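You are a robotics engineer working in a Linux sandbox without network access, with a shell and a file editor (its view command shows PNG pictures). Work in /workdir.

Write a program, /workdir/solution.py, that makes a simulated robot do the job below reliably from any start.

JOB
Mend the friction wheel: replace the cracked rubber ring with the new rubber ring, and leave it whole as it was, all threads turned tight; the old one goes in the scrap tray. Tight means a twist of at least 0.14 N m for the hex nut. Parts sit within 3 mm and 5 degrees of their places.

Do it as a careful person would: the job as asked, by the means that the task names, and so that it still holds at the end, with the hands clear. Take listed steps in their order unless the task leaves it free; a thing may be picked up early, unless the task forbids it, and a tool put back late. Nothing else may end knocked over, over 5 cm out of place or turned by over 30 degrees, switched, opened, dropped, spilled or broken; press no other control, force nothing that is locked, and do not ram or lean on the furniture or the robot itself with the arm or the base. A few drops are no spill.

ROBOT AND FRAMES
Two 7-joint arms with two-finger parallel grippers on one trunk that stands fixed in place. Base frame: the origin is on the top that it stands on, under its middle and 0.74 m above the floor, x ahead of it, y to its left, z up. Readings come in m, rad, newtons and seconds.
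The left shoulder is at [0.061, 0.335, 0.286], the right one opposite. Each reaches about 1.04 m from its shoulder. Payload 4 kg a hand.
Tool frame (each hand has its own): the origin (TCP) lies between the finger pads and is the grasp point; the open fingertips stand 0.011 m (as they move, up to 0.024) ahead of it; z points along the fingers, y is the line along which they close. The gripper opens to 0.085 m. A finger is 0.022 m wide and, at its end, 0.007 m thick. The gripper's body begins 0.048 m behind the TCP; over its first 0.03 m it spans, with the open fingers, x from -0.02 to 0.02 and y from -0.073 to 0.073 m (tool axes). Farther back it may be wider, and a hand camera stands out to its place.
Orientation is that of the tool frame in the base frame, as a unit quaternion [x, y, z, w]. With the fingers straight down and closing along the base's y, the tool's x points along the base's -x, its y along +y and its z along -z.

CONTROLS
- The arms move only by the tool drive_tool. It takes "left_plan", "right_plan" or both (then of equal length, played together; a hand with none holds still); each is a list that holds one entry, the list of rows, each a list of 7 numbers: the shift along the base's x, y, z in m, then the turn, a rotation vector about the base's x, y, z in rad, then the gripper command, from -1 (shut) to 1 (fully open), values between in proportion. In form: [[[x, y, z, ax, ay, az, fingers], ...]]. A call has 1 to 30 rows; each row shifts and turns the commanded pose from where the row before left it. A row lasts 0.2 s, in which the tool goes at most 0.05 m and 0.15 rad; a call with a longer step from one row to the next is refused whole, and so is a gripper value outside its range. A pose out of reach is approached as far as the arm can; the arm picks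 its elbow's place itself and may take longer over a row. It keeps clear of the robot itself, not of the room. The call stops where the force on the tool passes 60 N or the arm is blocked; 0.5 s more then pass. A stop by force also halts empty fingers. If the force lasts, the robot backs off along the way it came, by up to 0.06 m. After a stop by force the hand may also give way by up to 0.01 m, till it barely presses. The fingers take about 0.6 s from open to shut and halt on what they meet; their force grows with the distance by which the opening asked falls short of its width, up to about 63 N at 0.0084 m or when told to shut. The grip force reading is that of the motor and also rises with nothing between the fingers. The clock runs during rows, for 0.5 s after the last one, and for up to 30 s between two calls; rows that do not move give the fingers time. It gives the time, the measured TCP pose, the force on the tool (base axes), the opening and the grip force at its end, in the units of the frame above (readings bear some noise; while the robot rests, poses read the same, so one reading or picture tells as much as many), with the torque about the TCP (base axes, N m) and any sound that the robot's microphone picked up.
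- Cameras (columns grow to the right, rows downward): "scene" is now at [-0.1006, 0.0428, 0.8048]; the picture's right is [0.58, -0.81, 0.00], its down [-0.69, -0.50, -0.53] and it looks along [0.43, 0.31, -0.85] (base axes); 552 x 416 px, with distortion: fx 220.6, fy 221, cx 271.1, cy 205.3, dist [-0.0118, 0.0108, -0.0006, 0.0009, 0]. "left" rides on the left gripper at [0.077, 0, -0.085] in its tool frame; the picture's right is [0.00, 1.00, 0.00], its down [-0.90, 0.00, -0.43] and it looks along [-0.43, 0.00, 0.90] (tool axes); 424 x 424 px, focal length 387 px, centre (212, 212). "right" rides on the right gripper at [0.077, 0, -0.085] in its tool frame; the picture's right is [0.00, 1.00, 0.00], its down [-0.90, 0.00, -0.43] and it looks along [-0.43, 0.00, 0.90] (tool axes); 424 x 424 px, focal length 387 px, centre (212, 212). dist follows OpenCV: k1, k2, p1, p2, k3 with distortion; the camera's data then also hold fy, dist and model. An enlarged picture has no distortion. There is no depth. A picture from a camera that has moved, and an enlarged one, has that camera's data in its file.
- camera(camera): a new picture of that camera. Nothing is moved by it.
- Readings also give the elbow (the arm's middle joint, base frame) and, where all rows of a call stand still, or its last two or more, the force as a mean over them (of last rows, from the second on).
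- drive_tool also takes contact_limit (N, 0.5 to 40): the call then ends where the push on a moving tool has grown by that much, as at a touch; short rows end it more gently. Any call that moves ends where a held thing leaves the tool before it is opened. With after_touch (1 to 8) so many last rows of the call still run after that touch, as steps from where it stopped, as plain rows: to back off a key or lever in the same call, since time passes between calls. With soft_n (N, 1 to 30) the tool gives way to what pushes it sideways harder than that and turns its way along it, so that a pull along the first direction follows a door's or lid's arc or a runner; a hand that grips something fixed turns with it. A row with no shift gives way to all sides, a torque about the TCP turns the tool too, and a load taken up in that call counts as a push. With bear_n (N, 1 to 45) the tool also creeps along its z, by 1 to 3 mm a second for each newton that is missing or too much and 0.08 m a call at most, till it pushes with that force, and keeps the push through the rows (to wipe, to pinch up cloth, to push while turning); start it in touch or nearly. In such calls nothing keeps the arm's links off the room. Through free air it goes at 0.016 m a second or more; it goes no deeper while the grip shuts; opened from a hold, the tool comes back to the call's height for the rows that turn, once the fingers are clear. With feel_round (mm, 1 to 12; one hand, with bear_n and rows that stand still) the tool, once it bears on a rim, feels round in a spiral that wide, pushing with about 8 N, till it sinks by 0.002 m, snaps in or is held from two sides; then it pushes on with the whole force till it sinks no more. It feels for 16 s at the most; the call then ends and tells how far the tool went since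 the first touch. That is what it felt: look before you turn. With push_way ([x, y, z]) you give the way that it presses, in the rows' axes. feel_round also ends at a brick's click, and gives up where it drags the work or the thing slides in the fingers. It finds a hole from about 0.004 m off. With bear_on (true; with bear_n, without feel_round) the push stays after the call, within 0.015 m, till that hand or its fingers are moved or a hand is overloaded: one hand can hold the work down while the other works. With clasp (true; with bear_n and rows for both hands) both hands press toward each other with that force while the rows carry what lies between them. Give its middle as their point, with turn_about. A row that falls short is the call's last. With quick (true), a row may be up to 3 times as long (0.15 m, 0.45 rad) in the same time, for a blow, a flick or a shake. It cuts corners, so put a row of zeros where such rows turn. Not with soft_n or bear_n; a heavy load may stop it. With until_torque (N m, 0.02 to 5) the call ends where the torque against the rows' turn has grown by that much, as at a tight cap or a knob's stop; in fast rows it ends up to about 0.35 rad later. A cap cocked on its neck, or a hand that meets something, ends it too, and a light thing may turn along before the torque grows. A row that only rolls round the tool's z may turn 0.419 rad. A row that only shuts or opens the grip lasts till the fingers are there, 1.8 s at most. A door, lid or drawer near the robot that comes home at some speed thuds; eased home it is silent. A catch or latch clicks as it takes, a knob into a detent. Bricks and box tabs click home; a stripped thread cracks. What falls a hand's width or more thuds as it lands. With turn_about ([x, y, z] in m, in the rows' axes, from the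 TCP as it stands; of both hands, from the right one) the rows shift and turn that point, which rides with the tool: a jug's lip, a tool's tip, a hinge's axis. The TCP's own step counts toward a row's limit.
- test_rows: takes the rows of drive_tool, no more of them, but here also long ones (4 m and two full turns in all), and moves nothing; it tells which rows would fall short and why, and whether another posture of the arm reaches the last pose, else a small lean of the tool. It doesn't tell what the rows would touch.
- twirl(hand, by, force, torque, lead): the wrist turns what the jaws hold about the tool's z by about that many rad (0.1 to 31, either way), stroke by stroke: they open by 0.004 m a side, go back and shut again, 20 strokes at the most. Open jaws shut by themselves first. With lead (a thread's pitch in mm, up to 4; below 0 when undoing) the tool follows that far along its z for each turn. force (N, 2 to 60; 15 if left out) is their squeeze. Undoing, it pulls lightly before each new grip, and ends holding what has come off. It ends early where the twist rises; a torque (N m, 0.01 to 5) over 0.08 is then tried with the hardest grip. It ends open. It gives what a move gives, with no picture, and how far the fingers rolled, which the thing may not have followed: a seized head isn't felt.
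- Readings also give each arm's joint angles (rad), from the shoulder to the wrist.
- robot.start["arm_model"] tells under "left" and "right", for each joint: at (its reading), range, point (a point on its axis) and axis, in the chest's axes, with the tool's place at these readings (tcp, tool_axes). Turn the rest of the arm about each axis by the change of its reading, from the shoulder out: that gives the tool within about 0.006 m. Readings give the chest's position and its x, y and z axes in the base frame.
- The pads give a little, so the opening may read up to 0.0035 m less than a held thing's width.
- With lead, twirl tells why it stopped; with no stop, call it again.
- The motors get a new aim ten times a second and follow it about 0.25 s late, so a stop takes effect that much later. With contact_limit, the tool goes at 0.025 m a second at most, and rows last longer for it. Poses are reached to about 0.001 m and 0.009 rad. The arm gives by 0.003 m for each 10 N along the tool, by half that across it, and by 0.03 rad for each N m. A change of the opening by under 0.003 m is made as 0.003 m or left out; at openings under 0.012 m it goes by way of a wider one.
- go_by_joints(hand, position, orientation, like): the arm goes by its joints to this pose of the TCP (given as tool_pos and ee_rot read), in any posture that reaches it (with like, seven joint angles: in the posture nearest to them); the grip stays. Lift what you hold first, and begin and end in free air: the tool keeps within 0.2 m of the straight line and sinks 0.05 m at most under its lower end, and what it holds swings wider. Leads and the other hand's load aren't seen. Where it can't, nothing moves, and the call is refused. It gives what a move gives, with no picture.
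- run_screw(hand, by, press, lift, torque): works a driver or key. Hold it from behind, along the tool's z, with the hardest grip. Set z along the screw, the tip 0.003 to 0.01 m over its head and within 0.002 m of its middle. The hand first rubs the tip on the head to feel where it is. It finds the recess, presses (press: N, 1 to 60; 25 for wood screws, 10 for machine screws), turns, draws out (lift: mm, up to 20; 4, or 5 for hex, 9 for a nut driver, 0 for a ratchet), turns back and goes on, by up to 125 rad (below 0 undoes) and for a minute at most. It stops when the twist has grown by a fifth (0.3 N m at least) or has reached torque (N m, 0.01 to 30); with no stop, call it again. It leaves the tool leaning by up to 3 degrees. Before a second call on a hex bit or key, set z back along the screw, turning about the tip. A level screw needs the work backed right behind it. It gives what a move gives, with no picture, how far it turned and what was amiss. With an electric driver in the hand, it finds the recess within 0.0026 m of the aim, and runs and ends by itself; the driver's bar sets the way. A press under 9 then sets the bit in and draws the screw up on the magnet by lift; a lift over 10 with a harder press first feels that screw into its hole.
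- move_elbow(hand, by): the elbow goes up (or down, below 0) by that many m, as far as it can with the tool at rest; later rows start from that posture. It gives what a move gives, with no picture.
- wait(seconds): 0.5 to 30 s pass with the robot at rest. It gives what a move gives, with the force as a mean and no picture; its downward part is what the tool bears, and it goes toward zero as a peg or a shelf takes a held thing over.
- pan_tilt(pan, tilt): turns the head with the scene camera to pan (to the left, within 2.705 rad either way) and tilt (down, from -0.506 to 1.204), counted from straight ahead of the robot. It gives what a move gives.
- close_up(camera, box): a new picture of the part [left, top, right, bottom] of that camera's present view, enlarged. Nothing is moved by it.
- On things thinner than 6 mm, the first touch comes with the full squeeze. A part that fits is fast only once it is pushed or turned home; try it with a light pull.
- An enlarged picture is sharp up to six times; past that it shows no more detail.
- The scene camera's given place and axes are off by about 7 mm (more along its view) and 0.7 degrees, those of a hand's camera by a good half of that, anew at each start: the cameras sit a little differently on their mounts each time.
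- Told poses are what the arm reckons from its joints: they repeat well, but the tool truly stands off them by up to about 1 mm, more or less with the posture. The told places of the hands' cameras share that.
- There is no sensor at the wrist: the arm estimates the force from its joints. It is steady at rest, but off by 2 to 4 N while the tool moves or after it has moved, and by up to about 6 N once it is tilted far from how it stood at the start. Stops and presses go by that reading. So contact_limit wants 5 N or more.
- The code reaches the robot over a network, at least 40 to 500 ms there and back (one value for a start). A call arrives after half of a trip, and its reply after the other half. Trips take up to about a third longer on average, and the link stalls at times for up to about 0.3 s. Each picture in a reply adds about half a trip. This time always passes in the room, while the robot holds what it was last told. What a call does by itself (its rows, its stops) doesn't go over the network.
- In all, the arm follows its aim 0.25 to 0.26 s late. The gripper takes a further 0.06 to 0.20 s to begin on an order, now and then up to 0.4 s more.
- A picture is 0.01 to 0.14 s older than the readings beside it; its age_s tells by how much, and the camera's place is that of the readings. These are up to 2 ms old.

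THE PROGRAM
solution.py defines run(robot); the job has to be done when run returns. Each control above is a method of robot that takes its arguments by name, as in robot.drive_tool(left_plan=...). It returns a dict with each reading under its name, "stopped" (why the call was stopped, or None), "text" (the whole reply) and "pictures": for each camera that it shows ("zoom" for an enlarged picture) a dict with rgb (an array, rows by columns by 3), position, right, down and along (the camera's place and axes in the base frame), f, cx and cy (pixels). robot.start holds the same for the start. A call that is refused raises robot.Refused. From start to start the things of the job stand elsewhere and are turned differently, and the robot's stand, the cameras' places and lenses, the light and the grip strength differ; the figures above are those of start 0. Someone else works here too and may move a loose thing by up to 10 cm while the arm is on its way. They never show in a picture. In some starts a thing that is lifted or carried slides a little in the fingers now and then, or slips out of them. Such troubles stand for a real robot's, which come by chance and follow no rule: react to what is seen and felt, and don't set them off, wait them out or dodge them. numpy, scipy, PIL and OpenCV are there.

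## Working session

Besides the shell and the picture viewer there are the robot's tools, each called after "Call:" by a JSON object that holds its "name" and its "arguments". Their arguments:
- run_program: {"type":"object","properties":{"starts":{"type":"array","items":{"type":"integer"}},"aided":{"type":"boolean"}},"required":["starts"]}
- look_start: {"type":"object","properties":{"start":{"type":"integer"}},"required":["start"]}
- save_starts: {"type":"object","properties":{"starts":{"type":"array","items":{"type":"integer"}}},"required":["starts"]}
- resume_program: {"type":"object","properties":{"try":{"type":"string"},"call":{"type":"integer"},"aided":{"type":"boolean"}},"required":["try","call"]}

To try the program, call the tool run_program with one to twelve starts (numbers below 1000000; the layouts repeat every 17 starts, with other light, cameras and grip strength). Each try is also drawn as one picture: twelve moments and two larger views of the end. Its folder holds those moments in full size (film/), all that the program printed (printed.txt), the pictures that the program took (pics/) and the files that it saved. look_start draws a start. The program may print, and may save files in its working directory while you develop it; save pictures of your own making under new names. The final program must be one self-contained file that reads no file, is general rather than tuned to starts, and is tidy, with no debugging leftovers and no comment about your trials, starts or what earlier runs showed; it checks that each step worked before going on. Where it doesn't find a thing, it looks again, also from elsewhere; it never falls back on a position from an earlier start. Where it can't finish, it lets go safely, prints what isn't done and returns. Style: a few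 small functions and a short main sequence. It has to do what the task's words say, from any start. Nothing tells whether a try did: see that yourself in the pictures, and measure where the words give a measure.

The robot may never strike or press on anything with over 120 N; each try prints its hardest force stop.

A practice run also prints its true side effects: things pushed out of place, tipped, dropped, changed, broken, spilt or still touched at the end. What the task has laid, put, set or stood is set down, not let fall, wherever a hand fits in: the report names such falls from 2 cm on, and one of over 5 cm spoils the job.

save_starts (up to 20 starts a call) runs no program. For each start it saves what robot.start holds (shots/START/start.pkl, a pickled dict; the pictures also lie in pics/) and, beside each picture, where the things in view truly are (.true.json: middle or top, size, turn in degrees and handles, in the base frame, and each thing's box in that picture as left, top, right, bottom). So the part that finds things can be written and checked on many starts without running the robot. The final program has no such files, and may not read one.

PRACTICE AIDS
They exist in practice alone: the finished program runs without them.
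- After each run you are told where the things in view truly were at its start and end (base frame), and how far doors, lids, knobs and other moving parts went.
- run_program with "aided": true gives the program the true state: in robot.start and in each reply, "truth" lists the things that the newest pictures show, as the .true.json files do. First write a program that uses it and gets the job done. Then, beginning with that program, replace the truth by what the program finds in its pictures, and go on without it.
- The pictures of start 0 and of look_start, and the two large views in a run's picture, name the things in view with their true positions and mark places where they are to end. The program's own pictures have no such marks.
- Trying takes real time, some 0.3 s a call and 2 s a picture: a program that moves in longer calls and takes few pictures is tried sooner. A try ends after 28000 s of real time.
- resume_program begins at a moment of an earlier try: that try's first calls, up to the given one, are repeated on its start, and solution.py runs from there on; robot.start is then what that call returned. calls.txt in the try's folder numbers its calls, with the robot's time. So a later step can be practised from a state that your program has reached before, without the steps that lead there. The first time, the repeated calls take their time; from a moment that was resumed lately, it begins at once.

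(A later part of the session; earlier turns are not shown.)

```bash
cd /workdir; cat far.txt; grep -n "FALLEN\|PRINT\|>> \|<< [^s]" runs/037_start18/log.txt | sed -n 1,60p | cut -c1-200
```

```text
2445s 72 ANG 034_start27/nut_3.pkl ([0.051, 0.116, 0.007], -82.0, 90) 0.39 [0.0486 0.1158 0.0023] 5 0.83 [0.0496 0.1154 0.0088] -69
neg 035_start17/nut_11.pkl ([0.255, 0.511, 0.007], -52.0, 90) 0.39 [ 0.1522  0.3303 -0.0025] 12 0.65 [0.2519 0.3299 0.0003] 70
neg 035_start17/nut_12.pkl ([0.255, 0.511, 0.007], -52.0, 90) 0.41 [0.2407 0.3256 0.0353] -8 0.57 [ 0.2498  0.3298 -0.    ] -14
MISS 035_start17/nut_21.pkl ([0.387, 0.14, 0.005], -58.0, 180) 0.40 [ 0.2527  0.229  -0.0011] 17 0.62 [0.2517 0.2291 0.0003] 23
neg 035_start17/nut_25.pkl ([0.345, 0.473, 0.005], 85.0, 0) 0.41 [ 0.2527  0.3294 -0.003 ] -22 0.66 [0.2192 0.3097 0.0467] 33
neg 035_start17/nut_37.pkl None 0.76 [ 0.3014  0.2135 -0.001 ] -29 0.61 [0.2429 0.2368 0.0395] 48
neg 035_start17/nut_40.pkl None 0.48 [0.2886 0.2202 0.0209] -33 0.60 [0.2192 0.3098 0.0458] -23
ANG 035_start27/nut_1.pkl ([0.222, 0.01, 0.007], -49.0, 90) 0.42 [0.2206 0.0096 0.0023] 34 0.81 [0.2202 0.0098 0.0066] -39
neg 035_start29/nut_33.pkl None 0.76 [ 0.2994 -0.1354 -0.0001] -27 0.62 [ 0.2492 -0.1701  0.0006] -18
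neg 035_start29/nut_36.pkl None 0.33 [ 0.1492 -0.1693 -0.0012] -0 0.56 [ 0.1492 -0.1695 -0.0026] 41
neg 035_start29/nut_37.pkl None 0.72 [ 0.2998 -0.1345 -0.0009] -47 0.61 [ 0.2998 -0.1371  0.0039] -92
neg 035_start29/nut_38.pkl None 0.63 [ 0.2986 -0.133  -0.0014] -8 0.58 [ 0.2997 -0.1365  0.0037] -84
MISS 035_start35/nut_1.pkl ([0.078, -0.143, 0.007], 14.0, 90) 0.29 [ 0.2551 -0.2159  0.0006] -4 0.55 [ 0.2172 -0.2396  0.0469] -70
ANG 035_start35/nut_25.pkl ([0.336, -0.343, 0.007], 160.0, 90) 0.40 [ 0.3346 -0.3435  0.0042] -29 0.86 [ 0.3355 -0.3431  0.0073] -24
neg 035_start35/nut_33.pkl ([0.324, 0.06, 0.007], -30.0, 90) 0.38 [ 0.2496 -0.2234  0.0518] -11 0.55 [ 0.215  -0.2121  0.0407] -14
neg 035_start35/nut_34.pkl ([0.324, 0.06, 0.007], -30.0, 90) 0.25 [ 0.3421 -0.095   0.0166] -55 0.52 [ 0.3446 -0.0867  0.0192] 66
MISS 035_start47/nut_19.pkl ([0.297, 0.017, 0.007], -93.0, 90) 0.38 [0.2014 0.1205 0.0003] 27 0.62 [0.2007 0.1204 0.0033] -43
MISS 035_start47/nut_29.pkl ([0.327, 0.041, 0.007], 133.0, 90) 0.36 [0.3506 0.0768 0.0156] 9 0.60 [0.2005 0.12   0.0022] -46
hits 51 miss 4 lie 0 ang 3 pos [0.69 0.73 0.8  0.87] neg [0.57 0.72 0.76]
3:>> park  right t=6
6:<< park  right -> None
8:>> park  left t=21
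10:<< park  left -> None
21:<< calibrate  left -> None [ 0.1998 -0.2714 -0.0001 -1.0497  0.    ] [ 4.7069  0.7455 -5.5486  6.9198  4.5459 -5.1957]
22:>> park  left t=37
24:<< park  left -> None
33:<< calibrate  right -> None [ 0.2004 -0.2712 -0.0001 -1.0489  0.    ] [ 1.4985 -3.6231 -6.2661  3.5724  3.0739 -2.8747]
38:>> find  new ring t=55
44:<< find  new ring -> None
45:>> bring  wrench    t=62
46:<< choose_grip  right wrench  -> (3.1416 0.4363 [ 0.0707 -0.0862  0.006 ] y90 l25)
47:>> take  right wrench 3.1416 0.4363 [ 0.0707 -0.0862  0.006 ] y90 l25 t=62
52:<< take  right wrench 3.1416 0.4363 [ 0.0707 -0.0862  0.006 ] y90 l25 -> False
53:<< choose_grip  right wrench  -> (3.1416 0.4363 [ 0.0653 -0.1     0.006 ] y91 l25)
54:>> take  right wrench 3.1416 0.4363 [ 0.0653 -0.1     0.006 ] y91 l25 t=71
61:<< take  right wrench 3.1416 0.4363 [ 0.0653 -0.1     0.006 ] y91 l25 -> True
62:>> break_loose  right 0 t=80
65:<< put  right  -> 0.0017
69:<< break_loose  right 0 -> True
70:>> break_loose  right 1 t=96
73:<< put  right  -> 0.0017
81:<< break_loose  right 1 -> True
82:>> break_loose  right 2 t=137
85:<< put  right  -> 0.0013
91:<< break_loose  right 2 -> False
97:<< put  right  -> 0.0329
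100:<< release  right -> None
101:<< choose_grip  right wrench  -> (3.1416 0.4363 [ 0.065  -0.1001  0.006 ] y91 l25)
102:>> take  right wrench 3.1416 0.4363 [ 0.065  -0.1001  0.006 ] y91 l25 t=194
109:PRINT Trying again: the right arm stopped: INJECTED: the held thing left the tool
110:>> recover  wrench t=204
112:>> set_aside  right  t=206
119:<< put  right  -> 0.0296
127:<< put  right  -> 0.0296
135:<< put  right  -> 0.0296
138:PRINT Trying again: there is no room for the wrench
139:>> recover  wrench t=235
141:>> set_aside  right  t=236
148:<< put  right  -> 0.0296
156:<< put  right  -> 0.0295
164:<< put  right  -> 0.0296
167:PRINT Trying again: there is no room for the wrench
168:>> recover  wrench t=261
170:>> set_aside  right  t=263
177:<< put  right  -> 0.0297
185:<< put  right  -> 0.0296
193:<< put  right  -> 0.0294
196:PRINT Trying again: there is no room for the wrench
197:>> recover  wrench t=287
199:>> set_aside  right  t=289
206:<< put  right  -> 0.0294
214:<< put  right  -> 0.0335
222:<< put  right  -> 0.0332
225:PRINT Trying again: there is no room for the wrench
226:>> recover  wrench t=313
228:>> set_aside  right  t=315
235:<< put  right  -> 0.0333
243:<< put  right  -> 0.0333
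251:<< put  right  -> 0.0334
```

```bash
cd /workdir && sed -n 62,125p runs/037_start18/log.txt | cut -c1-250; tail -12 runs/037_start18/log.txt | cut -c1-250
```

```text
>> break_loose  right 0 t=80
   #49 drive r t=85 tip [ 0.2174 -0.3019  0.0904] y-40 l25 w0.0157 g55 F [-2 -1 -2] q [-0.4  0.2 -0.3 -0.4]  
   #50 drive r t=88 tip [ 0.2182 -0.3019  0.0617] y-40 l25 w0.0157 g55 F [-1  0  2] q [-0.4  0.2 -0.2 -0.4] contact_limit=7 stopped in row 10 (right hand): the force on the tool changed by as mu
<< put  right  -> 0.0017
   #51 drive r t=92 tip [ 0.2189 -0.3006  0.0532] y25 l25 w0.0157 g54 F [ 0  2 10] q [-0.1  0.3 -0.5 -0.1] bear_n=8 
   #52 drive r t=94 tip [ 0.2187 -0.3001  0.0532] y60 l25 w0.0157 g55 F [-2  4  7] q [ 0.   0.3 -0.6  0.1] bear_n=8 
   #53 drive r t=96 tip [ 0.2178 -0.3023  0.0709] y60 l25 w0.0157 g54 F [-1  0 -2] q [ 0.   0.3 -0.6  0.1] contact_limit=20 
<< break_loose  right 0 -> True
>> break_loose  right 1 t=96
   #55 drive r t=99 tip [ 0.2181 -0.2407  0.0904] y-20 l25 w0.0157 g54 F [-1 -2 -2] q [-0.2  0.2 -0.4 -0.4]  
   #56 drive r t=102 tip [ 0.2182 -0.2409  0.0617] y-20 l25 w0.0157 g54 F [0 0 1] q [-0.1  0.3 -0.3 -0.5] contact_limit=7 stopped in row 10 (right hand): the force on the tool changed by as mu
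<< put  right  -> 0.0017
   #57 drive r t=106 tip [ 0.219  -0.2396  0.0563] y44 l25 w0.0157 g54 F [-2  4  8] q [ 0.2  0.4 -0.6 -0.1] bear_n=8 
   #58 drive r t=107 tip [ 0.2189 -0.2392  0.0562] y44 l24 w0.0157 g55 F [0 0 0] q [ 0.2  0.4 -0.6 -0.1] contact_limit=20 stopped in row 4 (right hand): the force on the tool changed by as muc
   #59 drive r t=112 tip [ 0.2223 -0.2447  0.0554] y-0 l22 w0.0292 g53 F [-1  1  1] q [ 0.   0.3 -0.4 -0.4] contact_limit=7 stopped in row 19 (right hand): the force on the tool changed by as mu
   #60 drive r t=129 tip [ 0.2203 -0.2416  0.0541] y-2 l22 w0.0320 g52 F [-6  1  6] q [-0.   0.3 -0.4 -0.4] feel_round=3 bear_n=8 
   #61 drive r t=132 tip [ 0.2208 -0.2388  0.0513] y39 l23 w0.0157 g55 F [-2  4  5] q [ 0.2  0.4 -0.5 -0.1] bear_n=8 
   #62 drive r t=135 tip [ 0.2194 -0.2372  0.0513] y81 l23 w0.0157 g55 F [-4  5  8] q [ 0.3  0.3 -0.7  0.1] bear_n=8 
   #63 drive r t=137 tip [ 0.221  -0.2415  0.0688] y82 l24 w0.0157 g54 F [ 0 -1 -1] q [ 0.3  0.3 -0.7  0.2] contact_limit=20 
<< break_loose  right 1 -> True
>> break_loose  right 2 t=137
   #65 drive r t=141 tip [ 0.1653 -0.2713  0.0911] y-20 l25 w0.0157 g55 F [-1  0 -2] q [-0.2  0.1 -0.2 -0.3]  
   #66 drive r t=144 tip [ 0.1649 -0.2711  0.0613] y-20 l25 w0.0157 g55 F [-1  0  1] q [-0.1  0.2 -0.2 -0.3] contact_limit=7 stopped in row 11 (right hand): the force on the tool changed by as mu
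<< put  right  -> 0.0013
   #67 drive r t=148 tip [ 0.1659 -0.2721  0.0612] y45 l25 w0.0157 g54 F [ 1 -2  7] q [ 0.2  0.2 -0.5 -0.1] bear_n=8 
   #68 drive r t=149 tip [ 0.1651 -0.2716  0.0727] y45 l25 w0.0157 g55 F [ 0  1 -3] q [ 0.2  0.2 -0.5 -0. ] contact_limit=20 
   #69 drive r t=155 tip [ 0.165  -0.2712  0.0613] y-20 l25 w0.0157 g54 F [0 0 0] q [-0.1  0.2 -0.2 -0.3] contact_limit=7 stopped in row 27 (right hand): the force on the tool changed by as mu
   #70 drive r t=172 tip [ 0.1672 -0.2712  0.0594] y-20 l26 w0.0157 g55 F [-2  2  8] q [-0.1  0.2 -0.2 -0.3] feel_round=3 bear_n=8 
   #71 drive r t=176 tip [ 0.1677 -0.2691  0.0564] y46 l25 w0.0157 g55 F [-3  4  0] q [ 0.2  0.3 -0.5 -0.1] bear_n=8 
<< break_loose  right 2 -> False
   #73 drive r t=179 tip [ 0.0645 -0.1033  0.0909] y90 l26 w0.0157 g55 F [ 0  0 -2] q [ 1.   0.5 -0.8 -0.3]  
   #74 drive r t=182 tip [ 0.0663 -0.1003  0.0388] y91 l25 w0.0157 g54 F [-1  0  0] q [ 1.   0.6 -0.7 -0.4] contact_limit=7 stopped in row 15 (right hand): the force on the tool changed by as mu
   #75 drive r t=183 tip [ 0.0669 -0.099   0.0415] y91 l25 w0.0157 g55 F [-1  1 -3] q [ 1.   0.6 -0.7 -0.4]  
   #76 drive r t=185 tip [ 0.0646 -0.1006  0.0389] y91 l25 w0.0157 g54 F [0 0 1] q [ 1.   0.6 -0.7 -0.4] contact_limit=7 stopped in row 4 (right hand): the force on the tool changed by as muc
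   #77 drive r t=185 tip [ 0.0653 -0.1005  0.0418] y91 l25 w0.0157 g55 F [ 0  0 -2] q [ 1.   0.6 -0.7 -0.4]  
<< put  right  -> 0.0329
   #78 drive r t=192 tip [ 0.0651 -0.0973  0.0072] y91 l25 w0.0157 g54 F [-1  0  0] q [ 1.1  0.6 -0.7 -0.4] feel_round=10 bear_n=8 stopped in row 2 (right hand): it sank and bears again, or is held fro
   #79 drive r t=194 tip [ 0.0645 -0.1072  0.1252] y91 l25 w0.0403 g0 F [0 1 0] q [ 1.   0.5 -0.8 -0.4]  
<< release  right -> None
<< choose_grip  right wrench  -> (3.1416 0.4363 [ 0.065  -0.1001  0.006 ] y91 l25)
>> take  right wrench 3.1416 0.4363 [ 0.065  -0.1001  0.006 ] y91 l25 t=194
   #82 drive r t=196 tip [ 0.0659 -0.1102  0.1332] y91 l25 w0.0403 g0 F [-1  1 -1] q [ 1.   0.5 -0.8 -0.4]  
   #83 camera right ('hex nut', [0.165, -0.27, 0.055], 107.0, 0) ('hex nut', [0.217, -0.3, 0.055], -180.0, 0) ('hex nut', [0.217, -0.24, 0.055], 142.0, 0) ('socket ', [0.064, -0.1, 0.057], 91.0, 0)
<< sight  wrench  -> True [ 0.0651 -0.101   0.006  -1.5508  0.    ]
   #84 drive r t=200 tip [ 0.0653 -0.1025  0.0058] y91 l25 w0.0403 g0 F [-2  0  1] q [ 1.1  0.6 -0.7 -0.4] contact_limit=7 
   #85 drive r t=201 tip [ 0.0652 -0.1017  0.006 ] y91 l25 w0.0157 g55 F [-2 -1  1] q [ 1.1  0.6 -0.7 -0.4]  
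   #86 drive r t=204 tip [ 0.0645 -0.1024  0.0358] y91 l26 w0.0160 g54 F [-1 -1  0] q [ 1.   0.6 -0.7 -0.4] contact_limit=20 INJECTED: the held thing left the tool
PRINT Trying again: the right arm stopped: INJECTED: the held thing left the tool
>> recover  wrench t=204
   #87 drive r t=206 tip [ 0.0648 -0.102   0.0551] y91 l25 w0.0160 g55 F [ 0  1 -1] q [ 1.   0.5 -0.7 -0.4] contact_limit=20 
>> set_aside  right  t=206
<< spots wrench ['right'] 6 [ 0.36 -0.28  0.  ]
   #89 drive r t=209 tip [ 0.3607 -0.2812  0.0913] y90 l25 w0.0160 g54 F [-2  0 -2] q [ 0.1  0.4 -0.5  0.6]  
   #90 drive r t=213 tip [ 0.3596 -0.2789  0.0298] y90 l25 w0.0160 g54 F [-1  1 -1] q [ 0.2  0.5 -0.5  0.4] contact_limit=7 stopped in row 17 (right hand): the force on the tool changed by as mu
   #91 drive r t=214 tip [ 0.3599 -0.2795  0.0324] y90 l25 w0.0160 g55 F [ 0  0 -2] q [ 0.2  0.5 -0.5  0.4]  
   #92 drive r t=216 tip [ 0.3602 -0.2795  0.0296] y90 l25 w0.0160 g55 F [-1  0  0] q [ 0.2  0.5 -0.5  0.4] contact_limit=7 stopped in row 4 (right hand): the force on the tool changed by as muc
   #93 drive r t=216 tip [ 0.3606 -0.2797  0.0326] y90 l25 w0.0160 g55 F [-1  1 -2] q [ 0.2  0.5 -0.5  0.4]  
<< put  right  -> 0.0296
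   #94 drive r t=218 tip [ 0.3601 -0.2801  0.0624] y90 l25 w0.0160 g55 F [-2  0 -1] q [ 0.2  0.4 -0.5  0.5] contact_limit=20 
<< spots wrench ['right'] 6 [ 0.36 -0.28  0.  ]
   #96 drive r t=220 tip [ 0.3585 -0.3195  0.036 ] y90 l25 w0.0160 g54 F [ 0  0 -2] q [ 0.1  0.4 -0.5  0.5]  
   #97 drive r t=221 tip [ 0.362  -0.32    0.0295] y90 l25 w0.0160 g54 F [-1  0  0] q [ 0.1  0.5 -0.4  0.5] contact_limit=7 stopped in row 6 (right hand): the force on the tool changed by as muc
   #98 drive r t=222 tip [ 0.3623 -0.3202  0.0325] y90 l25 w0.0160 g55 F [ 0  0 -2] q [ 0.1  0.5 -0.5  0.5]  
   #99 drive r t=224 tip [ 0.3587 -0.3196  0.0296] y90 l25 w0.0160 g55 F [-2  1  0] q [ 0.1  0.5 -0.5  0.5] contact_limit=7 stopped in row 4 (right hand): the force on the tool changed by as muc
<< spots wrench ['right'] 6 [ 0.36 -0.28  0.  ]
PRINT Trying again: there is no room for the wrench
PRINT The wheel is not mended: the work on the wrench keeps going wrong
   #241 drive r t=393 tip [ 0.3588 -0.2789  0.0333] y90 l25 w0.0160 g55 F [-2  0  0] q [ 0.2  0.5 -0.4  0.5] contact_limit=7 stopped in row 11 (right hand): the force on the tool changed by as mu
   #242 drive r t=394 tip [ 0.3596 -0.2796  0.0364] y90 l25 w0.0160 g55 F [ 0 -2 -2] q [ 0.2  0.5 -0.4  0.5]  
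   #243 drive r t=395 tip [ 0.359  -0.2798  0.0333] y90 l25 w0.0160 g55 F [-1  0  0] q [ 0.2  0.5 -0.4  0.5] contact_limit=7 stopped in row 4 (right hand): the force on the tool changed by as muc
   #244 drive r t=396 tip [ 0.3592 -0.2797  0.0365] y90 l25 w0.0160 g55 F [-1  0  0] q [ 0.2  0.5 -0.4  0.5]  
   #245 drive r t=398 tip [ 0.3584 -0.2904  0.155 ] y90 l25 w0.0239 g0 F [-1  0 -2] q [ 0.2  0.4 -0.4  0.6]  
>> park  right t=398
   #246 drive r t=404 tip [ 0.2107 -0.6633  0.1698] y0 l-0 w0.0851 g0 F [-1  0  1] q [-1.   0.3  0.2  1.2]  
<< park  right -> None
END t=404 calls 246 tests 40
```

View /workdir/runs/037_start18/film.png

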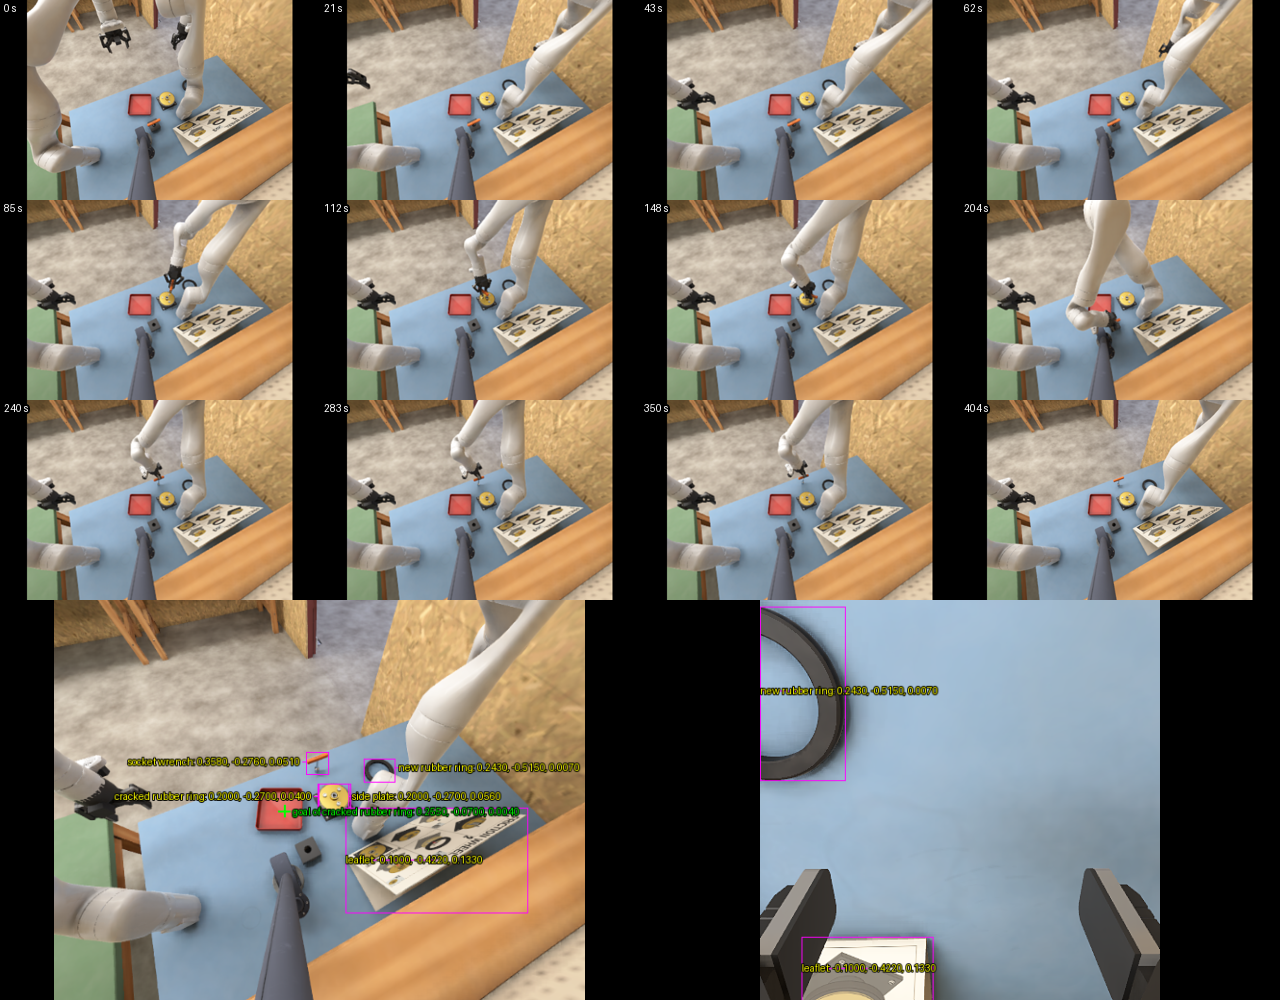

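```bash
cd /workdir && awk '/>> bring  wrench/{p=1} p{print NR": "$0} /PRINT Trying again: the first nut/{exit}' runs/037_start20/log.txt | grep -v "<< spots\|<< put" | cut -c1-175 | awk 'NR<=22 || NR>95' | head -90
```

```text
45: >> bring  wrench    t=66
46: << choose_grip  right wrench  -> (0.0000 0.4363 [ 0.0991 -0.1579  0.006 ] y73 l25)
47: >> take  right wrench 0.0000 0.4363 [ 0.0991 -0.1579  0.006 ] y73 l25 t=66
48:    #38 drive r t=74 tip [ 0.1477 -0.1924  0.1334] y65 l23 w0.0851 g0 F [-2  0 -1] q [ 0.4  0.4 -0.8 -0.3]  
49:    #39 drive r t=77 tip [ 0.096  -0.1682  0.1335] y73 l25 w0.0407 g0 F [ 0 -1 -1] q [ 0.6  0.4 -0.9 -0.4]  
50:    #40 camera right
51: << sight  wrench  -> True [ 0.1006 -0.1653  0.006   1.2825  0.    ]
52:    #41 drive r t=81 tip [ 0.1014 -0.165   0.0058] y73 l25 w0.0407 g0 F [0 0 0] q [ 0.7  0.6 -0.8 -0.6] contact_limit=7 
53:    #42 drive r t=83 tip [ 0.1005 -0.1652  0.006 ] y73 l25 w0.0156 g56 F [1 0 1] q [ 0.7  0.6 -0.8 -0.5]  
54:    #43 drive r t=85 tip [ 0.1006 -0.1655  0.0355] y73 l25 w0.0156 g55 F [0 0 0] q [ 0.7  0.5 -0.9 -0.5] contact_limit=20 
55: << take  right wrench 0.0000 0.4363 [ 0.0991 -0.1579  0.006 ] y73 l25 -> True
56: >> break_loose  right 0 t=85
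57:    #45 drive r t=89 tip [ 0.2379 -0.227   0.0912] y29 l25 w0.0000 g40 F [-1  0 -1] q [ 0.   0.4 -0.6 -0.2]  INJECTED: the held thing left the tool
58: PRINT Trying again: the right arm stopped: INJECTED: the held thing left the tool
59: >> recover  wrench t=89
60:    #46 drive r t=91 tip [ 0.2289 -0.232   0.21  ] y29 l25 w0.0080 g0 F [-2  0 -1] q [-0.   0.3 -0.6 -0.2]  
61: << recover  wrench -> None
62: >> search  wrench t=91
63: >> park  right t=91
64:    #47 drive r t=97 tip [ 0.1651 -0.6801  0.17  ] y-0 l-0 w0.0851 g0 F [-1 -2 -1] q [-1.3  0.3  0.   1.3]  
65: << park  right -> None
66:    #49 drive l t=104 tip [ 0.2374 -0.2293  0.1936] y-113 l-0 w0.0851 g0 F [1 0 0] q [ 1.2  0.7 -0.1  0.7]  
158: >> set_aside  right  t=279
160:    #117 drive r t=280 tip [ 0.3393 -0.2399  0.0361] y90 l25 w0.0156 g56 F [-2  0 -2] q [ 0.3  0.5 -0.5  0.3]  
161:    #118 drive r t=284 tip [ 0.3407 -0.2405 -0.004 ] y90 l25 w0.0156 g55 F [-1 -1 -1] q [ 0.3  0.6 -0.5  0.2] contact_limit=7 
163:    #119 drive r t=286 tip [ 0.3405 -0.2399  0.0253] y90 l25 w0.0156 g56 F [ 0 -1 -3] q [ 0.3  0.5 -0.5  0.3] contact_limit=20 
165:    #121 drive r t=288 tip [ 0.3604 -0.3003  0.0363] y90 l25 w0.0156 g56 F [ 0  0 -2] q [ 0.1  0.5 -0.5  0.4]  
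166:    #122 drive r t=291 tip [ 0.3595 -0.3005 -0.004 ] y90 l25 w0.0156 g56 F [0 0 1] q [ 0.2  0.6 -0.4  0.3] contact_limit=7 
168:    #123 drive r t=293 tip [ 0.3602 -0.2998  0.0252] y90 l25 w0.0156 g56 F [-2  0 -2] q [ 0.2  0.5 -0.4  0.4] contact_limit=20 
170:    #125 drive r t=294 tip [ 0.3386 -0.2398  0.0365] y90 l25 w0.0156 g56 F [ 0 -1 -2] q [ 0.3  0.5 -0.5  0.3]  
171:    #126 drive r t=298 tip [ 0.3409 -0.2401 -0.004 ] y90 l25 w0.0156 g55 F [0 0 0] q [ 0.3  0.6 -0.5  0.2] contact_limit=7 
173:    #127 drive r t=300 tip [ 0.3404 -0.241   0.0259] y90 l25 w0.0156 g56 F [ 0  0 -3] q [ 0.3  0.5 -0.5  0.3] contact_limit=20 
175: PRINT Trying again: there is no room for the wrench
176: >> recover  wrench t=300
177:    #128 drive r t=302 tip [ 0.3407 -0.2406  0.0453] y90 l25 w0.0156 g56 F [ 0  0 -3] q [ 0.3  0.5 -0.5  0.4] contact_limit=20 
178: >> set_aside  right  t=302
180:    #130 drive r t=303 tip [ 0.34   -0.2403  0.0364] y90 l25 w0.0156 g56 F [-1  0 -3] q [ 0.3  0.5 -0.5  0.3]  
181:    #131 drive r t=306 tip [ 0.3407 -0.2401 -0.004 ] y90 l25 w0.0156 g56 F [-2  0  0] q [ 0.3  0.6 -0.5  0.2] contact_limit=7 
183:    #132 drive r t=309 tip [ 0.3405 -0.2397  0.0259] y90 l25 w0.0156 g55 F [-3  0 -2] q [ 0.3  0.5 -0.5  0.3] contact_limit=20 
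185:    #134 drive r t=310 tip [ 0.3597 -0.3007  0.0368] y90 l25 w0.0156 g56 F [-1  0 -2] q [ 0.1  0.5 -0.5  0.4]  
186:    #135 drive r t=314 tip [ 0.3603 -0.299  -0.004 ] y90 l25 w0.0156 g56 F [ 0  1 -1] q [ 0.2  0.6 -0.4  0.3] contact_limit=7 
188:    #136 drive r t=316 tip [ 0.3601 -0.2995  0.0258] y90 l25 w0.0156 g56 F [-2  0 -3] q [ 0.1  0.5 -0.5  0.4] contact_limit=20 
190:    #138 drive r t=318 tip [ 0.3395 -0.2389  0.0355] y90 l25 w0.0156 g56 F [-1 -1 -2] q [ 0.3  0.5 -0.5  0.3]  
191:    #139 drive r t=320 tip [ 0.3402 -0.2405 -0.0038] y90 l25 w0.0156 g55 F [-1  0 -1] q [ 0.3  0.6 -0.5  0.2] contact_limit=7 
193:    #140 drive r t=323 tip [ 0.34   -0.2402  0.0269] y90 l25 w0.0156 g56 F [-1  0 -3] q [ 0.3  0.5 -0.5  0.3] contact_limit=20 
195: PRINT Trying again: there is no room for the wrench
196: >> recover  wrench t=323
197:    #141 drive r t=324 tip [ 0.3405 -0.2407  0.0464] y90 l25 w0.0156 g56 F [-2  0 -1] q [ 0.3  0.5 -0.5  0.4] contact_limit=20 
198: >> set_aside  right  t=324
200:    #143 drive r t=326 tip [ 0.3396 -0.2394  0.0356] y90 l25 w0.0156 g56 F [-2  0 -1] q [ 0.3  0.5 -0.5  0.3]  
201:    #144 drive r t=329 tip [ 0.34   -0.241  -0.0026] y90 l25 w0.0156 g56 F [-1  0 -2] q [ 0.3  0.6 -0.5  0.2] contact_limit=7 
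203:    #145 drive r t=331 tip [ 0.3399 -0.2502  0.1101] y90 l25 w0.0403 g0 F [ 0  0 -1] q [ 0.3  0.5 -0.5  0.3]  
204: << release  right -> None
205:    #146 camera right ('hex nut', [0.165, -0.32, 0.055], 114.0, 0) ('hex nut', [0.218, -0.35, 0.055], 90.0, 0) ('hex nut', [0.218, -0.29, 0.055], 179.0, 0) ('socket ', [0.
206: << sight  wrench  -> True [ 0.3411 -0.2421  0.      1.5799  0.    ]
207: << set_aside  right  -> None
208: << recover  wrench -> None
209: >> search  wrench stand t=331
210: >> find  wrench stand t=331
211:    #148 drive r t=335 tip [ 0.1006 -0.1254  0.1806] y90 l15 w0.0403 g0 F [ 0  1 -1] q [ 0.7  0.2 -0.8 -0.1]  
212:    #149 camera right
213: << sight  wrench stand  0.6000 -> True [ 0.1008 -0.1653  0.      1.2832  0.    ]
214: << find  wrench stand -> None
215: << search  wrench stand -> None
216: << choose_grip  right wrench  -> (0.0000 0.4363 [ 0.3411 -0.2421  0.    ] y91 l25)
217: >> take  right wrench 0.0000 0.4363 [ 0.3411 -0.2421  0.    ] y91 l25 t=335
218:    #152 drive r t=340 tip [ 0.3418 -0.2521  0.1267] y90 l25 w0.0403 g0 F [-1  0  0] q [ 0.2  0.5 -0.5  0.4]  
219:    #153 camera right
220: << sight  wrench  -> True [ 0.3413 -0.242   0.      1.5794  0.    ]
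221:    #154 drive r t=344 tip [ 0.3408 -0.2425  0.0004] y91 l25 w0.0403 g0 F [-1  0 -1] q [ 0.3  0.6 -0.5  0.3] contact_limit=7 
222:    #155 drive r t=346 tip [ 0.3408 -0.2429  0.0003] y91 l25 w0.0156 g56 F [-1  0 -1] q [ 0.3  0.6 -0.5  0.3]  
223:    #156 drive r t=348 tip [ 0.3407 -0.243   0.0298] y91 l25 w0.0156 g56 F [-1  1 -1] q [ 0.3  0.5 -0.5  0.3] contact_limit=20 
224: << take  right wrench 0.0000 0.4363 [ 0.3411 -0.2421  0.    ] y91 l25 -> True
225:    #158 drive r t=351 tip [ 0.1005 -0.1667  0.0915] y74 l25 w0.0156 g56 F [-2  0 -2] q [ 0.7  0.3 -0.7 -0.2]  
226:    #159 drive r t=356 tip [ 0.1008 -0.165   0.0059] y74 l25 w0.0156 g56 F [-1 -1  0] q [ 0.8  0.5 -0.6 -0.4] contact_limit=7 stopped in row 21 (right hand): the force on 
228:    #160 drive r t=359 tip [ 0.0975 -0.1756  0.1248] y74 l25 w0.0403 g0 F [ 0  0 -3] q [ 0.7  0.4 -0.7 -0.3]  
229: << release  right -> None
230: << bring  wrench    -> None
231: >> bring  first nut    t=359
233: >> park  right t=359
234:    #161 drive r t=365 tip [ 0.165  -0.6798  0.1702] y0 l0 w0.0851 g0 F [ 1  0 -1] q [-1.1  0.3  0.2  1.3]  
235: << park  right -> None
236: << choose_grip  left first nut  -> (0.5236 0 [ 0.2171 -0.351   0.0575] y-30 l0)
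237: >> take  left first nut 0.5236 0 [ 0.2171 -0.351   0.0575] y-30 l0 t=365
238:    #164 drive l t=374 tip [ 0.2156 -0.3503  0.0999] y-30 l0 w0.0239 g0 F [0 1 0] q [ 1.2  1.2 -0.5 -0.9]  
239: >> spin first nut left [ 0.2171 -0.351   0.0575] y-30 l0 30 t=374
240:    #165 drive l t=376 tip [ 0.2162 -0.3504  0.0761] y-30 l-0 w0.0000 g44 F [0 0 0] q [ 1.2  1.2 -0.5 -1. ]  
241:    #166 drive l t=378 tip [ 0.2171 -0.351   0.0577] y-30 l0 w0.0000 g45 F [0 1 1] q [ 1.2  1.2 -0.5 -1. ] contact_limit=7 stopped in row 8 (left hand): the force on the t
242:    #167 drive l t=379 tip [ 0.2168 -0.3516  0.0611] y-30 l-0 w0.0000 g45 F [ 1 -1  0] q [ 1.2  1.2 -0.5 -1. ]  
243:    #168 drive l t=381 tip [ 0.2169 -0.3508  0.0577] y-30 l0 w0.0000 g46 F [0 0 2] q [ 1.2  1.2 -0.5 -1. ] contact_limit=7 stopped in row 6 (left hand): the force on the t
```

```bash
cd /workdir && awk '/>> bring  wrench/{p=1} p{print NR": "$0} />> spin/{exit}' runs/037_start44/log.txt | grep -v "<< spots\|<< put\|camera" | cut -c1-190 | head -150
```

```text
40: >> bring  wrench    t=70
41:    test: fall short: row 5 (row 5: the arm would meet the other arm; short by 0.036 m and 0.0 rad; another posture of the arm reaches the l
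42:    test: fall short: row 5 (row 5: the arm would meet the other arm; short by 0.036 m and 0.0 rad; another posture of the arm reaches the l
43:    test: fall short: row 5 (row 5: the arm would meet the other arm; short by 0.036 m and 0.0 rad; another posture of the arm reaches the l
44:    test: fall short: row 5 (row 5: the arm would meet the other arm; short by 0.036 m and 0.0 rad; another posture of the arm reaches the l
45: << choose_grip  left wrench  -> None
47: >> park  left t=70
48:    #40 drive l t=78 tip [0.3418 0.56   0.1705] y0 l-0 w0.0851 g0 F [ 1  0 -1] q [-0.5  0.3  0.2  0.8]  
49: << park  left -> None
50: << choose_grip  right wrench  -> (3.1416 0.4363 [ 0.2631 -0.1406  0.006 ] y119 l25)
51: >> take  right wrench 3.1416 0.4363 [ 0.2631 -0.1406  0.006 ] y119 l25 t=78
52:    #43 drive r t=84 tip [ 0.2676 -0.1494  0.1333] y119 l25 w0.0403 g0 F [ 0 -1 -1] q [ 0.5  0.5 -0.9  0.3]  
54: << sight  wrench  -> True [ 0.2554 -0.1385  0.006  -1.1013  0.    ]
55:    #45 drive r t=88 tip [ 0.2562 -0.1387  0.0056] y117 l25 w0.0403 g0 F [1 0 0] q [ 0.6  0.6 -0.8  0.1] contact_limit=7 
56:    #46 drive r t=89 tip [ 0.2563 -0.1388  0.0057] y117 l25 w0.0157 g64 F [1 0 1] q [ 0.6  0.6 -0.8  0.1]  
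57:    #47 drive r t=92 tip [ 0.2556 -0.1381  0.0361] y117 l25 w0.0160 g64 F [ 0 -1 -1] q [ 0.5  0.6 -0.8  0.2] contact_limit=20 INJECTED: the held thing left the tool
58: PRINT Trying again: the right arm stopped: INJECTED: the held thing left the tool
59: >> recover  wrench t=92
60:    #48 drive r t=94 tip [ 0.2556 -0.1385  0.0554] y117 l25 w0.0160 g64 F [ 0  0 -3] q [ 0.5  0.5 -0.9  0.2] contact_limit=20 
61: >> set_aside  right  t=94
63:    #50 drive r t=96 tip [ 0.2683 -0.0704  0.0624] y89 l25 w0.0000 g45 F [ 2 -1 -1] q [ 0.6  0.7 -0.7 -0. ]  stopped in row 6 (right hand): the held thing left the tool; the comma
64: PRINT Trying again: the right arm stopped: stopped in row 6 (right hand): the held thing left the tool; the commanded pose is now the measured one
65: >> recover  wrench t=96
66:    #51 drive r t=98 tip [ 0.2678 -0.0806  0.1815] y89 l25 w0.0079 g0 F [ 0  0 -2] q [ 0.6  0.6 -0.7  0.1]  
67: << recover  wrench -> None
68: >> search  wrench t=98
69:    #53 drive r t=101 tip [ 0.2685 -0.0691  0.1922] y12 l-0 w0.0079 g0 F [ 2 -1  0] q [ 0.4  0.2 -0.5 -0.8]  
71:    #56 drive r t=105 tip [ 0.2689 -0.0706  0.1926] y92 l0 w0.0079 g0 F [1 0 0] q [ 0.2  0.3 -0.8  0.5]  
73: FALLEN 1 wrench lie0 far 0.56 [ 0.2581 -0.1191  0.0172] [-83.   0.] 1s [([0.258, -0.129, 0.072], -78.0, 14)]
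74: FALLEN 2 wrench lie1 far 0.30 [ 0.2092  0.0073 -0.0028] [-178.   -8.] 30s [([0.258, -0.129, 0.072], -78.0, 14)]
75:    #59 drive r t=138 tip [ 0.2578 -0.1181  0.2103] y8 l0 w0.0079 g0 F [ 2  1 -2] q [ 0.3  0.1 -0.6 -0.7]  
77:    #62 drive r t=142 tip [ 0.2577 -0.1197  0.2103] y88 l0 w0.0079 g0 F [1 0 0] q [ 0.2  0.1 -0.7  0.6]  
79: FALLEN 3 wrench lie0 close 0.73 [ 0.2597 -0.1188  0.0172] [-80.   0.] 0s [([0.258, -0.129, 0.072], -78.0, 14)]
80: FALLEN 4 wrench lie1 close 0.00 [ 0.3065 -0.1263 -0.0083] [-174.  -44.] 6s [([0.258, -0.129, 0.072], -78.0, 14)]
81: << search  wrench -> None
82: >> park  right t=142
83:    #64 drive r t=152 tip [ 0.351  -0.3345  0.1695] y-0 l-0 w0.0851 g0 F [1 0 0] q [-0.2  0.1 -0.2 -0. ]  
84: << park  right -> None
85: << choose_grip  left wrench  -> (0.0000 0.4363 [ 0.2597 -0.1188  0.0172] y-80 l25)
86: >> take  left wrench 0.0000 0.4363 [ 0.2597 -0.1188  0.0172] y-80 l25 t=152
87:    #67 drive l t=160 tip [ 0.2571 -0.1083  0.1441] y-80 l25 w0.0403 g0 F [1 0 1] q [ 1.   0.9 -0.4  0. ]  
88:    #68 drive l t=164 tip [ 0.2606 -0.1189  0.0094] y-80 l25 w0.0403 g0 F [ 1 -1  1] q [ 1.   1.  -0.4  0. ] contact_limit=7 
89:    #69 drive l t=165 tip [ 0.2577 -0.1198  0.0114] y-81 l25 w0.0167 g63 F [-1 -1  0] q [ 1.   1.  -0.4  0. ]  
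90:    #70 drive l t=167 tip [ 0.2596 -0.1192  0.0419] y-80 l25 w0.0164 g64 F [ 2  1 -2] q [ 1.   0.9 -0.4  0. ] contact_limit=20 
91: << take  left wrench 0.0000 0.4363 [ 0.2597 -0.1188  0.0172] y-80 l25 -> True
92: >> break_loose  left 0 t=167
93:    #72 drive l t=170 tip [0.186  0.0712 0.0863] y-120 l25 w0.0164 g63 F [ 1 -1 -1] q [ 1.   0.4 -0.6  0.3]  
94:    #73 drive l t=173 tip [0.1848 0.0717 0.0565] y-120 l25 w0.0160 g63 F [ 1 -1  0] q [ 1.   0.5 -0.5  0.2] contact_limit=7 
96:    #74 drive l t=177 tip [0.1834 0.0701 0.0474] y-55 l25 w0.0160 g64 F [-1 -1  5] q [ 0.8  0.6 -0.3 -0.3] bear_n=8 
97:    #75 drive l t=180 tip [0.1838 0.0695 0.0474] y-20 l25 w0.0160 g63 F [-1 -1  6] q [ 0.7  0.5 -0.2 -0.5] bear_n=8 
98:    #76 drive l t=181 tip [0.1839 0.0713 0.0651] y-20 l25 w0.0160 g64 F [ 2  2 -1] q [ 0.7  0.5 -0.2 -0.5] contact_limit=20 
99: << break_loose  left 0 -> True
100: >> break_loose  left 1 t=181
101:    #78 drive l t=185 tip [0.1328 0.1027 0.0914] y-120 l25 w0.0160 g64 F [ 2 -1 -1] q [ 1.1  0.4 -0.6  0.2]  
102:    #79 drive l t=188 tip [0.1324 0.1029 0.0568] y-120 l25 w0.0160 g64 F [ 2 -1 -1] q [ 1.1  0.5 -0.6  0.1] contact_limit=7 
104:    #80 drive l t=192 tip [0.1204 0.1011 0.048 ] y-57 l26 w0.0167 g63 F [-14  -2   6] q [ 0.8  0.5 -0.4 -0.3] bear_n=8 
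105:    #81 drive l t=195 tip [0.1216 0.0986 0.0477] y-20 l27 w0.0180 g63 F [-14  -7   5] q [ 0.7  0.4 -0.3 -0.5] bear_n=8 
106:    #82 drive l t=197 tip [0.1305 0.1046 0.0656] y-18 l25 w0.0173 g63 F [ 1  0 -1] q [ 0.8  0.4 -0.3 -0.6] contact_limit=20 
107: << break_loose  left 1 -> True
108: >> break_loose  left 2 t=197
109:    #84 drive l t=201 tip [0.1337 0.042  0.0927] y-120 l25 w0.0173 g63 F [ 1  0 -1] q [ 1.1  0.5 -0.6  0.1]  
110:    #85 drive l t=204 tip [0.1321 0.0421 0.0573] y-120 l25 w0.0167 g63 F [0 0 2] q [ 1.1  0.6 -0.6  0.1] contact_limit=7 stopped in row 11 (left hand): the force on the tool changed by a
112:    #86 drive l t=208 tip [0.1305 0.0419 0.0571] y-55 l25 w0.0167 g63 F [-1  1  6] q [ 0.9  0.6 -0.4 -0.4] bear_n=8 
113:    #87 drive l t=209 tip [0.1314 0.0424 0.0688] y-55 l25 w0.0164 g63 F [ 0 -1 -2] q [ 0.9  0.5 -0.4 -0.4] contact_limit=20 
114:    #88 drive l t=215 tip [0.1319 0.0418 0.0573] y-120 l25 w0.0164 g63 F [ 2 -1  0] q [ 1.1  0.6 -0.6  0.1] contact_limit=7 stopped in row 25 (left hand): the force on the tool changed b
115:    #89 drive l t=232 tip [0.1319 0.0385 0.0571] y-121 l26 w0.0160 g64 F [2 3 5] q [ 1.1  0.6 -0.6  0.1] feel_round=3 bear_n=8 
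116:    #90 drive l t=236 tip [0.1317 0.0358 0.0573] y-54 l25 w0.0157 g64 F [0 0 4] q [ 0.9  0.6 -0.4 -0.4] bear_n=8 
117: << break_loose  left 2 -> False
118:    #92 drive l t=239 tip [ 0.2556 -0.1375  0.0895] y-63 l25 w0.0157 g64 F [ 1 -1 -1] q [ 1.   1.  -0.3 -0.2]  
119:    #93 drive l t=243 tip [ 0.2562 -0.1384  0.0373] y-63 l25 w0.0157 g64 F [1 0 1] q [ 1.   1.  -0.3 -0.2] contact_limit=7 stopped in row 15 (left hand): the force on the tool changed by
120:    #94 drive l t=244 tip [ 0.2552 -0.1389  0.0401] y-63 l25 w0.0157 g63 F [ 0 -1 -2] q [ 1.   1.  -0.3 -0.2]  
121:    #95 drive l t=245 tip [ 0.2565 -0.1387  0.037 ] y-63 l25 w0.0157 g64 F [0 1 2] q [ 1.   1.  -0.3 -0.2] contact_limit=7 stopped in row 5 (left hand): the force on the tool changed by 
122:    #96 drive l t=246 tip [ 0.2561 -0.1371  0.0397] y-63 l25 w0.0157 g64 F [ 1  1 -1] q [ 1.   1.  -0.3 -0.2]  
124:    #97 drive l t=263 tip [ 0.2507 -0.1324  0.012 ] y-61 l25 w0.0157 g64 F [ 2 -1  1] q [ 1.   1.  -0.3 -0.2] feel_round=10 bear_n=8 stopped in row 2 (left hand): it sank and bears again
125:    #98 drive l t=265 tip [ 0.2448 -0.1248  0.1253] y-61 l25 w0.0400 g0 F [1 0 1] q [ 1.   1.  -0.3 -0.2]  
126: << release  left -> None
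127:    test: fall short: row 4 (row 4: the arm would meet the other arm; short by 0.024 m and 0.0 rad; another posture of the arm reaches the l
128:    test: fall short: row 4 (row 4: the arm would meet the other arm; short by 0.024 m and 0.0 rad; another posture of the arm reaches the l
129:    test: fall short: row 4 (row 4: the arm would meet the other arm; short by 0.024 m and 0.0 rad; another posture of the arm reaches the l
130:    test: fall short: row 4 (row 4: the arm would meet the other arm; short by 0.024 m and 0.0 rad; another posture of the arm reaches the l
131: << choose_grip  left wrench  -> None
133: >> park  left t=265
134:    #104 drive l t=273 tip [0.3419 0.5606 0.1704] y-0 l-0 w0.0851 g0 F [ 1  0 -1] q [-0.5  0.3  0.2  0.8]  
135: << park  left -> None
136: << choose_grip  right wrench  -> (3.1416 0.4363 [ 0.2554 -0.1385  0.006 ] y117 l25)
137: >> take  right wrench 3.1416 0.4363 [ 0.2554 -0.1385  0.006 ] y117 l25 t=273
138:    #107 drive r t=279 tip [ 0.2602 -0.1477  0.1328] y117 l25 w0.0403 g0 F [ 1 -2  0] q [ 0.6  0.4 -0.7  0.3]  
140: << sight  wrench  -> True [ 0.2562 -0.1384  0.006  -1.0591  0.    ]
141:    #109 drive r t=283 tip [ 0.256  -0.1388  0.0066] y119 l25 w0.0403 g0 F [ 1 -1  1] q [ 0.7  0.6 -0.6  0.2] contact_limit=7 
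142:    #110 drive r t=285 tip [ 0.2561 -0.1386  0.0067] y119 l25 w0.0157 g64 F [ 1 -1  1] q [ 0.7  0.6 -0.6  0.2]  
143:    #111 drive r t=287 tip [ 0.2556 -0.1385  0.0368] y119 l25 w0.0157 g64 F [ 1 -1 -3] q [ 0.7  0.5 -0.6  0.3] contact_limit=20 
144: << take  right wrench 3.1416 0.4363 [ 0.2554 -0.1385  0.006 ] y117 l25 -> True
145:    #112 drive r t=288 tip [ 0.2564 -0.1383  0.0567] y119 l25 w0.0157 g64 F [ 1 -1 -3] q [ 0.6  0.4 -0.7  0.3] contact_limit=20 
146: >> set_aside  right  t=288
148:    #114 drive r t=291 tip [0.279  0.     0.0634] y60 l25 w0.0157 g63 F [ 0 -2 -2] q [ 0.7  0.7 -0.5 -0.2]  
149:    #115 drive r t=295 tip [0.2804 0.0003 0.0002] y60 l25 w0.0157 g64 F [1 1 0] q [ 0.7  0.8 -0.4 -0.2] contact_limit=7 stopped in row 17 (right hand): the force on the tool changed by a
151:    #116 drive r t=297 tip [ 0.2752 -0.0084  0.1197] y60 l25 w0.0403 g0 F [ 2  0 -3] q [ 0.7  0.8 -0.4 -0.2]  
152: << release  right -> None
154: << sight  wrench  -> True [ 0.2784  0.0007  0.     -2.1032  0.    ]
155: << set_aside  right  -> None
156: >> park  right t=297
157:    #118 drive r t=302 tip [ 0.3507 -0.3346  0.1703] y0 l-0 w0.0851 g0 F [ 1  0 -1] q [-0.1  0.1 -0.1  0. ]  
158: << park  right -> None
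159: << choose_grip  left wrench  -> (0.0000 0.4363 [0.2784 0.0007 0.    ] y-121 l25)
160: >> take  left wrench 0.0000 0.4363 [0.2784 0.0007 0.    ] y-121 l25 t=302
161:    #121 drive l t=309 tip [0.2833 0.01   0.1268] y-121 l25 w0.0396 g0 F [1 0 0] q [ 0.9  0.6 -0.5  0.4]  
163: << sight  wrench  -> True [ 0.2795  0.0031  0.     -2.1044  0.    ]
164:    #123 drive l t=312 tip [0.2795 0.0027 0.0002] y-120 l25 w0.0396 g0 F [ 1 -2  1] q [ 1.   0.7 -0.4  0.4] contact_limit=7 
165:    #124 drive l t=314 tip [0.2795 0.0027 0.0003] y-120 l25 w0.0157 g63 F [ 1 -2  1] q [ 1.   0.7 -0.4  0.4]  
166:    #125 drive l t=316 tip [0.2804 0.0025 0.0304] y-120 l25 w0.0157 g63 F [ 1  0 -1] q [ 0.9  0.7 -0.4  0.4] contact_limit=20 
167: << take  left wrench 0.0000 0.4363 [0.2784 0.0007 0.    ] y-121 l25 -> True
168: >> break_loose  left 2 t=316
169:    #127 drive l t=318 tip [0.2312 0.0154 0.0925] y-121 l25 w0.0000 g46 F [ 1 -1  0] q [ 1.   0.5 -0.5  0.4]  INJECTED: the held thing left the tool
170: PRINT Trying again: the left arm stopped: INJECTED: the held thing left the tool
171: >> recover  wrench t=318
172:    #128 drive l t=321 tip [0.2359 0.0247 0.2112] y-120 l25 w0.0079 g0 F [1 0 0] q [ 1.   0.5 -0.5  0.5]  
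173: << recover  wrench -> None
174: >> search  wrench t=321
175: >> park  left t=321
176:    #129 drive l t=327 tip [0.3411 0.5607 0.1699] y0 l0 w0.0851 g0 F [ 0 -1  0] q [-0.4  0.3  0.3  0.8]  
177: << park  left -> None
178:    #131 drive r t=331 tip [0.2305 0.0159 0.1923] y24 l0 w0.0851 g0 F [ 1 -1  0] q [ 0.7  0.3 -0.5 -0.9]  
180:    #134 drive r t=334 tip [0.2322 0.0157 0.1922] y104 l-0 w0.0851 g0 F [ 0 -1 -1] q [ 0.5  0.4 -0.9  0.3]  
182: FALLEN 5 wrench lie0 far 0.75 [ 0.2595  0.0124 -0.002 ] [59.  0.] 1s [([0.26, 0.011, 0.051], -121.0, 0)]
183: FALLEN 6 wrench lie1 far 0.54 [ 0.3391 -0.0354  0.0823] [149.  -7.] 32s [([0.26, 0.011, 0.051], -121.0, 0)]
184:    #137 drive r t=368 tip [0.2589 0.0123 0.1915] y20 l0 w0.0851 g0 F [0 0 0] q [ 0.6  0.4 -0.5 -0.9]  
186:    #140 drive r t=371 tip [0.2605 0.0125 0.1909] y100 l-0 w0.0851 g0 F [0 0 0] q [ 0.4  0.4 -0.9  0.3]  
188: FALLEN 7 wrench lie0 close 0.75 [ 0.259   0.0122 -0.0021] [59.  0.] 0s [([0.26, 0.011, 0.051], -121.0, 0)]
189: FALLEN 8 wrench lie1 close 0.38 [0.2044 0.0183 0.0344] [88. -9.] 6s [([0.26, 0.011, 0.051], -121.0, 0)]
190: << search  wrench -> None
191: >> park  right t=371
192:    #142 drive r t=382 tip [ 0.3496 -0.3356  0.1697] y0 l0 w0.0851 g0 F [ 1 -1  0] q [-0.3  0.1 -0.3 -0. ]  
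193: << park  right -> None
194: << choose_grip  left wrench  -> (3.1416 0.4363 [ 0.259   0.0122 -0.0021] y-121 l25)
195: >> take  left wrench 3.1416 0.4363 [ 0.259   0.0122 -0.0021] y-121 l25 t=382
196:    #145 drive l t=388 tip [0.2649 0.0201 0.1247] y-122 l25 w0.0403 g0 F [1 0 0] q [ 1.   0.6 -0.4  0.5]  
197:    #146 drive l t=392 tip [ 0.2588  0.0126 -0.0099] y-121 l25 w0.0403 g0 F [ 2 -2  1] q [ 1.   0.7 -0.4  0.4] contact_limit=7 
198:    #147 drive l t=393 tip [ 0.2592  0.0129 -0.0078] y-121 l25 w0.0157 g64 F [2 0 0] q [ 1.   0.7 -0.4  0.4]  
199:    #148 drive l t=395 tip [0.259  0.0124 0.0226] y-121 l25 w0.0157 g63 F [ 1  0 -2] q [ 1.   0.7 -0.4  0.4] contact_limit=20 
200: << take  left wrench 3.1416 0.4363 [ 0.259   0.0122 -0.0021] y-121 l25 -> True
201: >> break_loose  left 2 t=395
202:    #150 drive l t=398 tip [0.1322 0.0434 0.0867] y-120 l25 w0.0157 g64 F [ 3 -1 -1] q [ 1.2  0.5 -0.5  0.2]  
203:    #151 drive l t=400 tip [0.1331 0.0415 0.0573] y-120 l25 w0.0157 g64 F [2 0 2] q [ 1.2  0.5 -0.5  0.2] contact_limit=7 stopped in row 11 (left hand): the force on the tool changed by 
205:    #152 drive l t=405 tip [0.1319 0.0405 0.048 ] y-55 l25 w0.0157 g64 F [-1  0 -1] q [ 1.   0.6 -0.3 -0.3] bear_n=8 
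206:    #153 drive l t=407 tip [0.1321 0.0403 0.0471] y-20 l25 w0.0157 g63 F [-3 -1  5] q [ 0.9  0.5 -0.2 -0.6] bear_n=8 
207:    #154 drive l t=409 tip [0.1332 0.0414 0.0645] y-20 l25 w0.0157 g64 F [-1  1 -1] q [ 0.9  0.5 -0.2 -0.6] contact_limit=20 
208: << break_loose  left 2 -> True
209: PRINT Trying again: the left arm reaches no place for the wrench
210: >> recover  wrench t=409
211:    #155 drive l t=411 tip [0.1335 0.0415 0.0852] y-20 l25 w0.0157 g64 F [ 1  0 -2] q [ 0.9  0.4 -0.2 -0.6] contact_limit=20 
```

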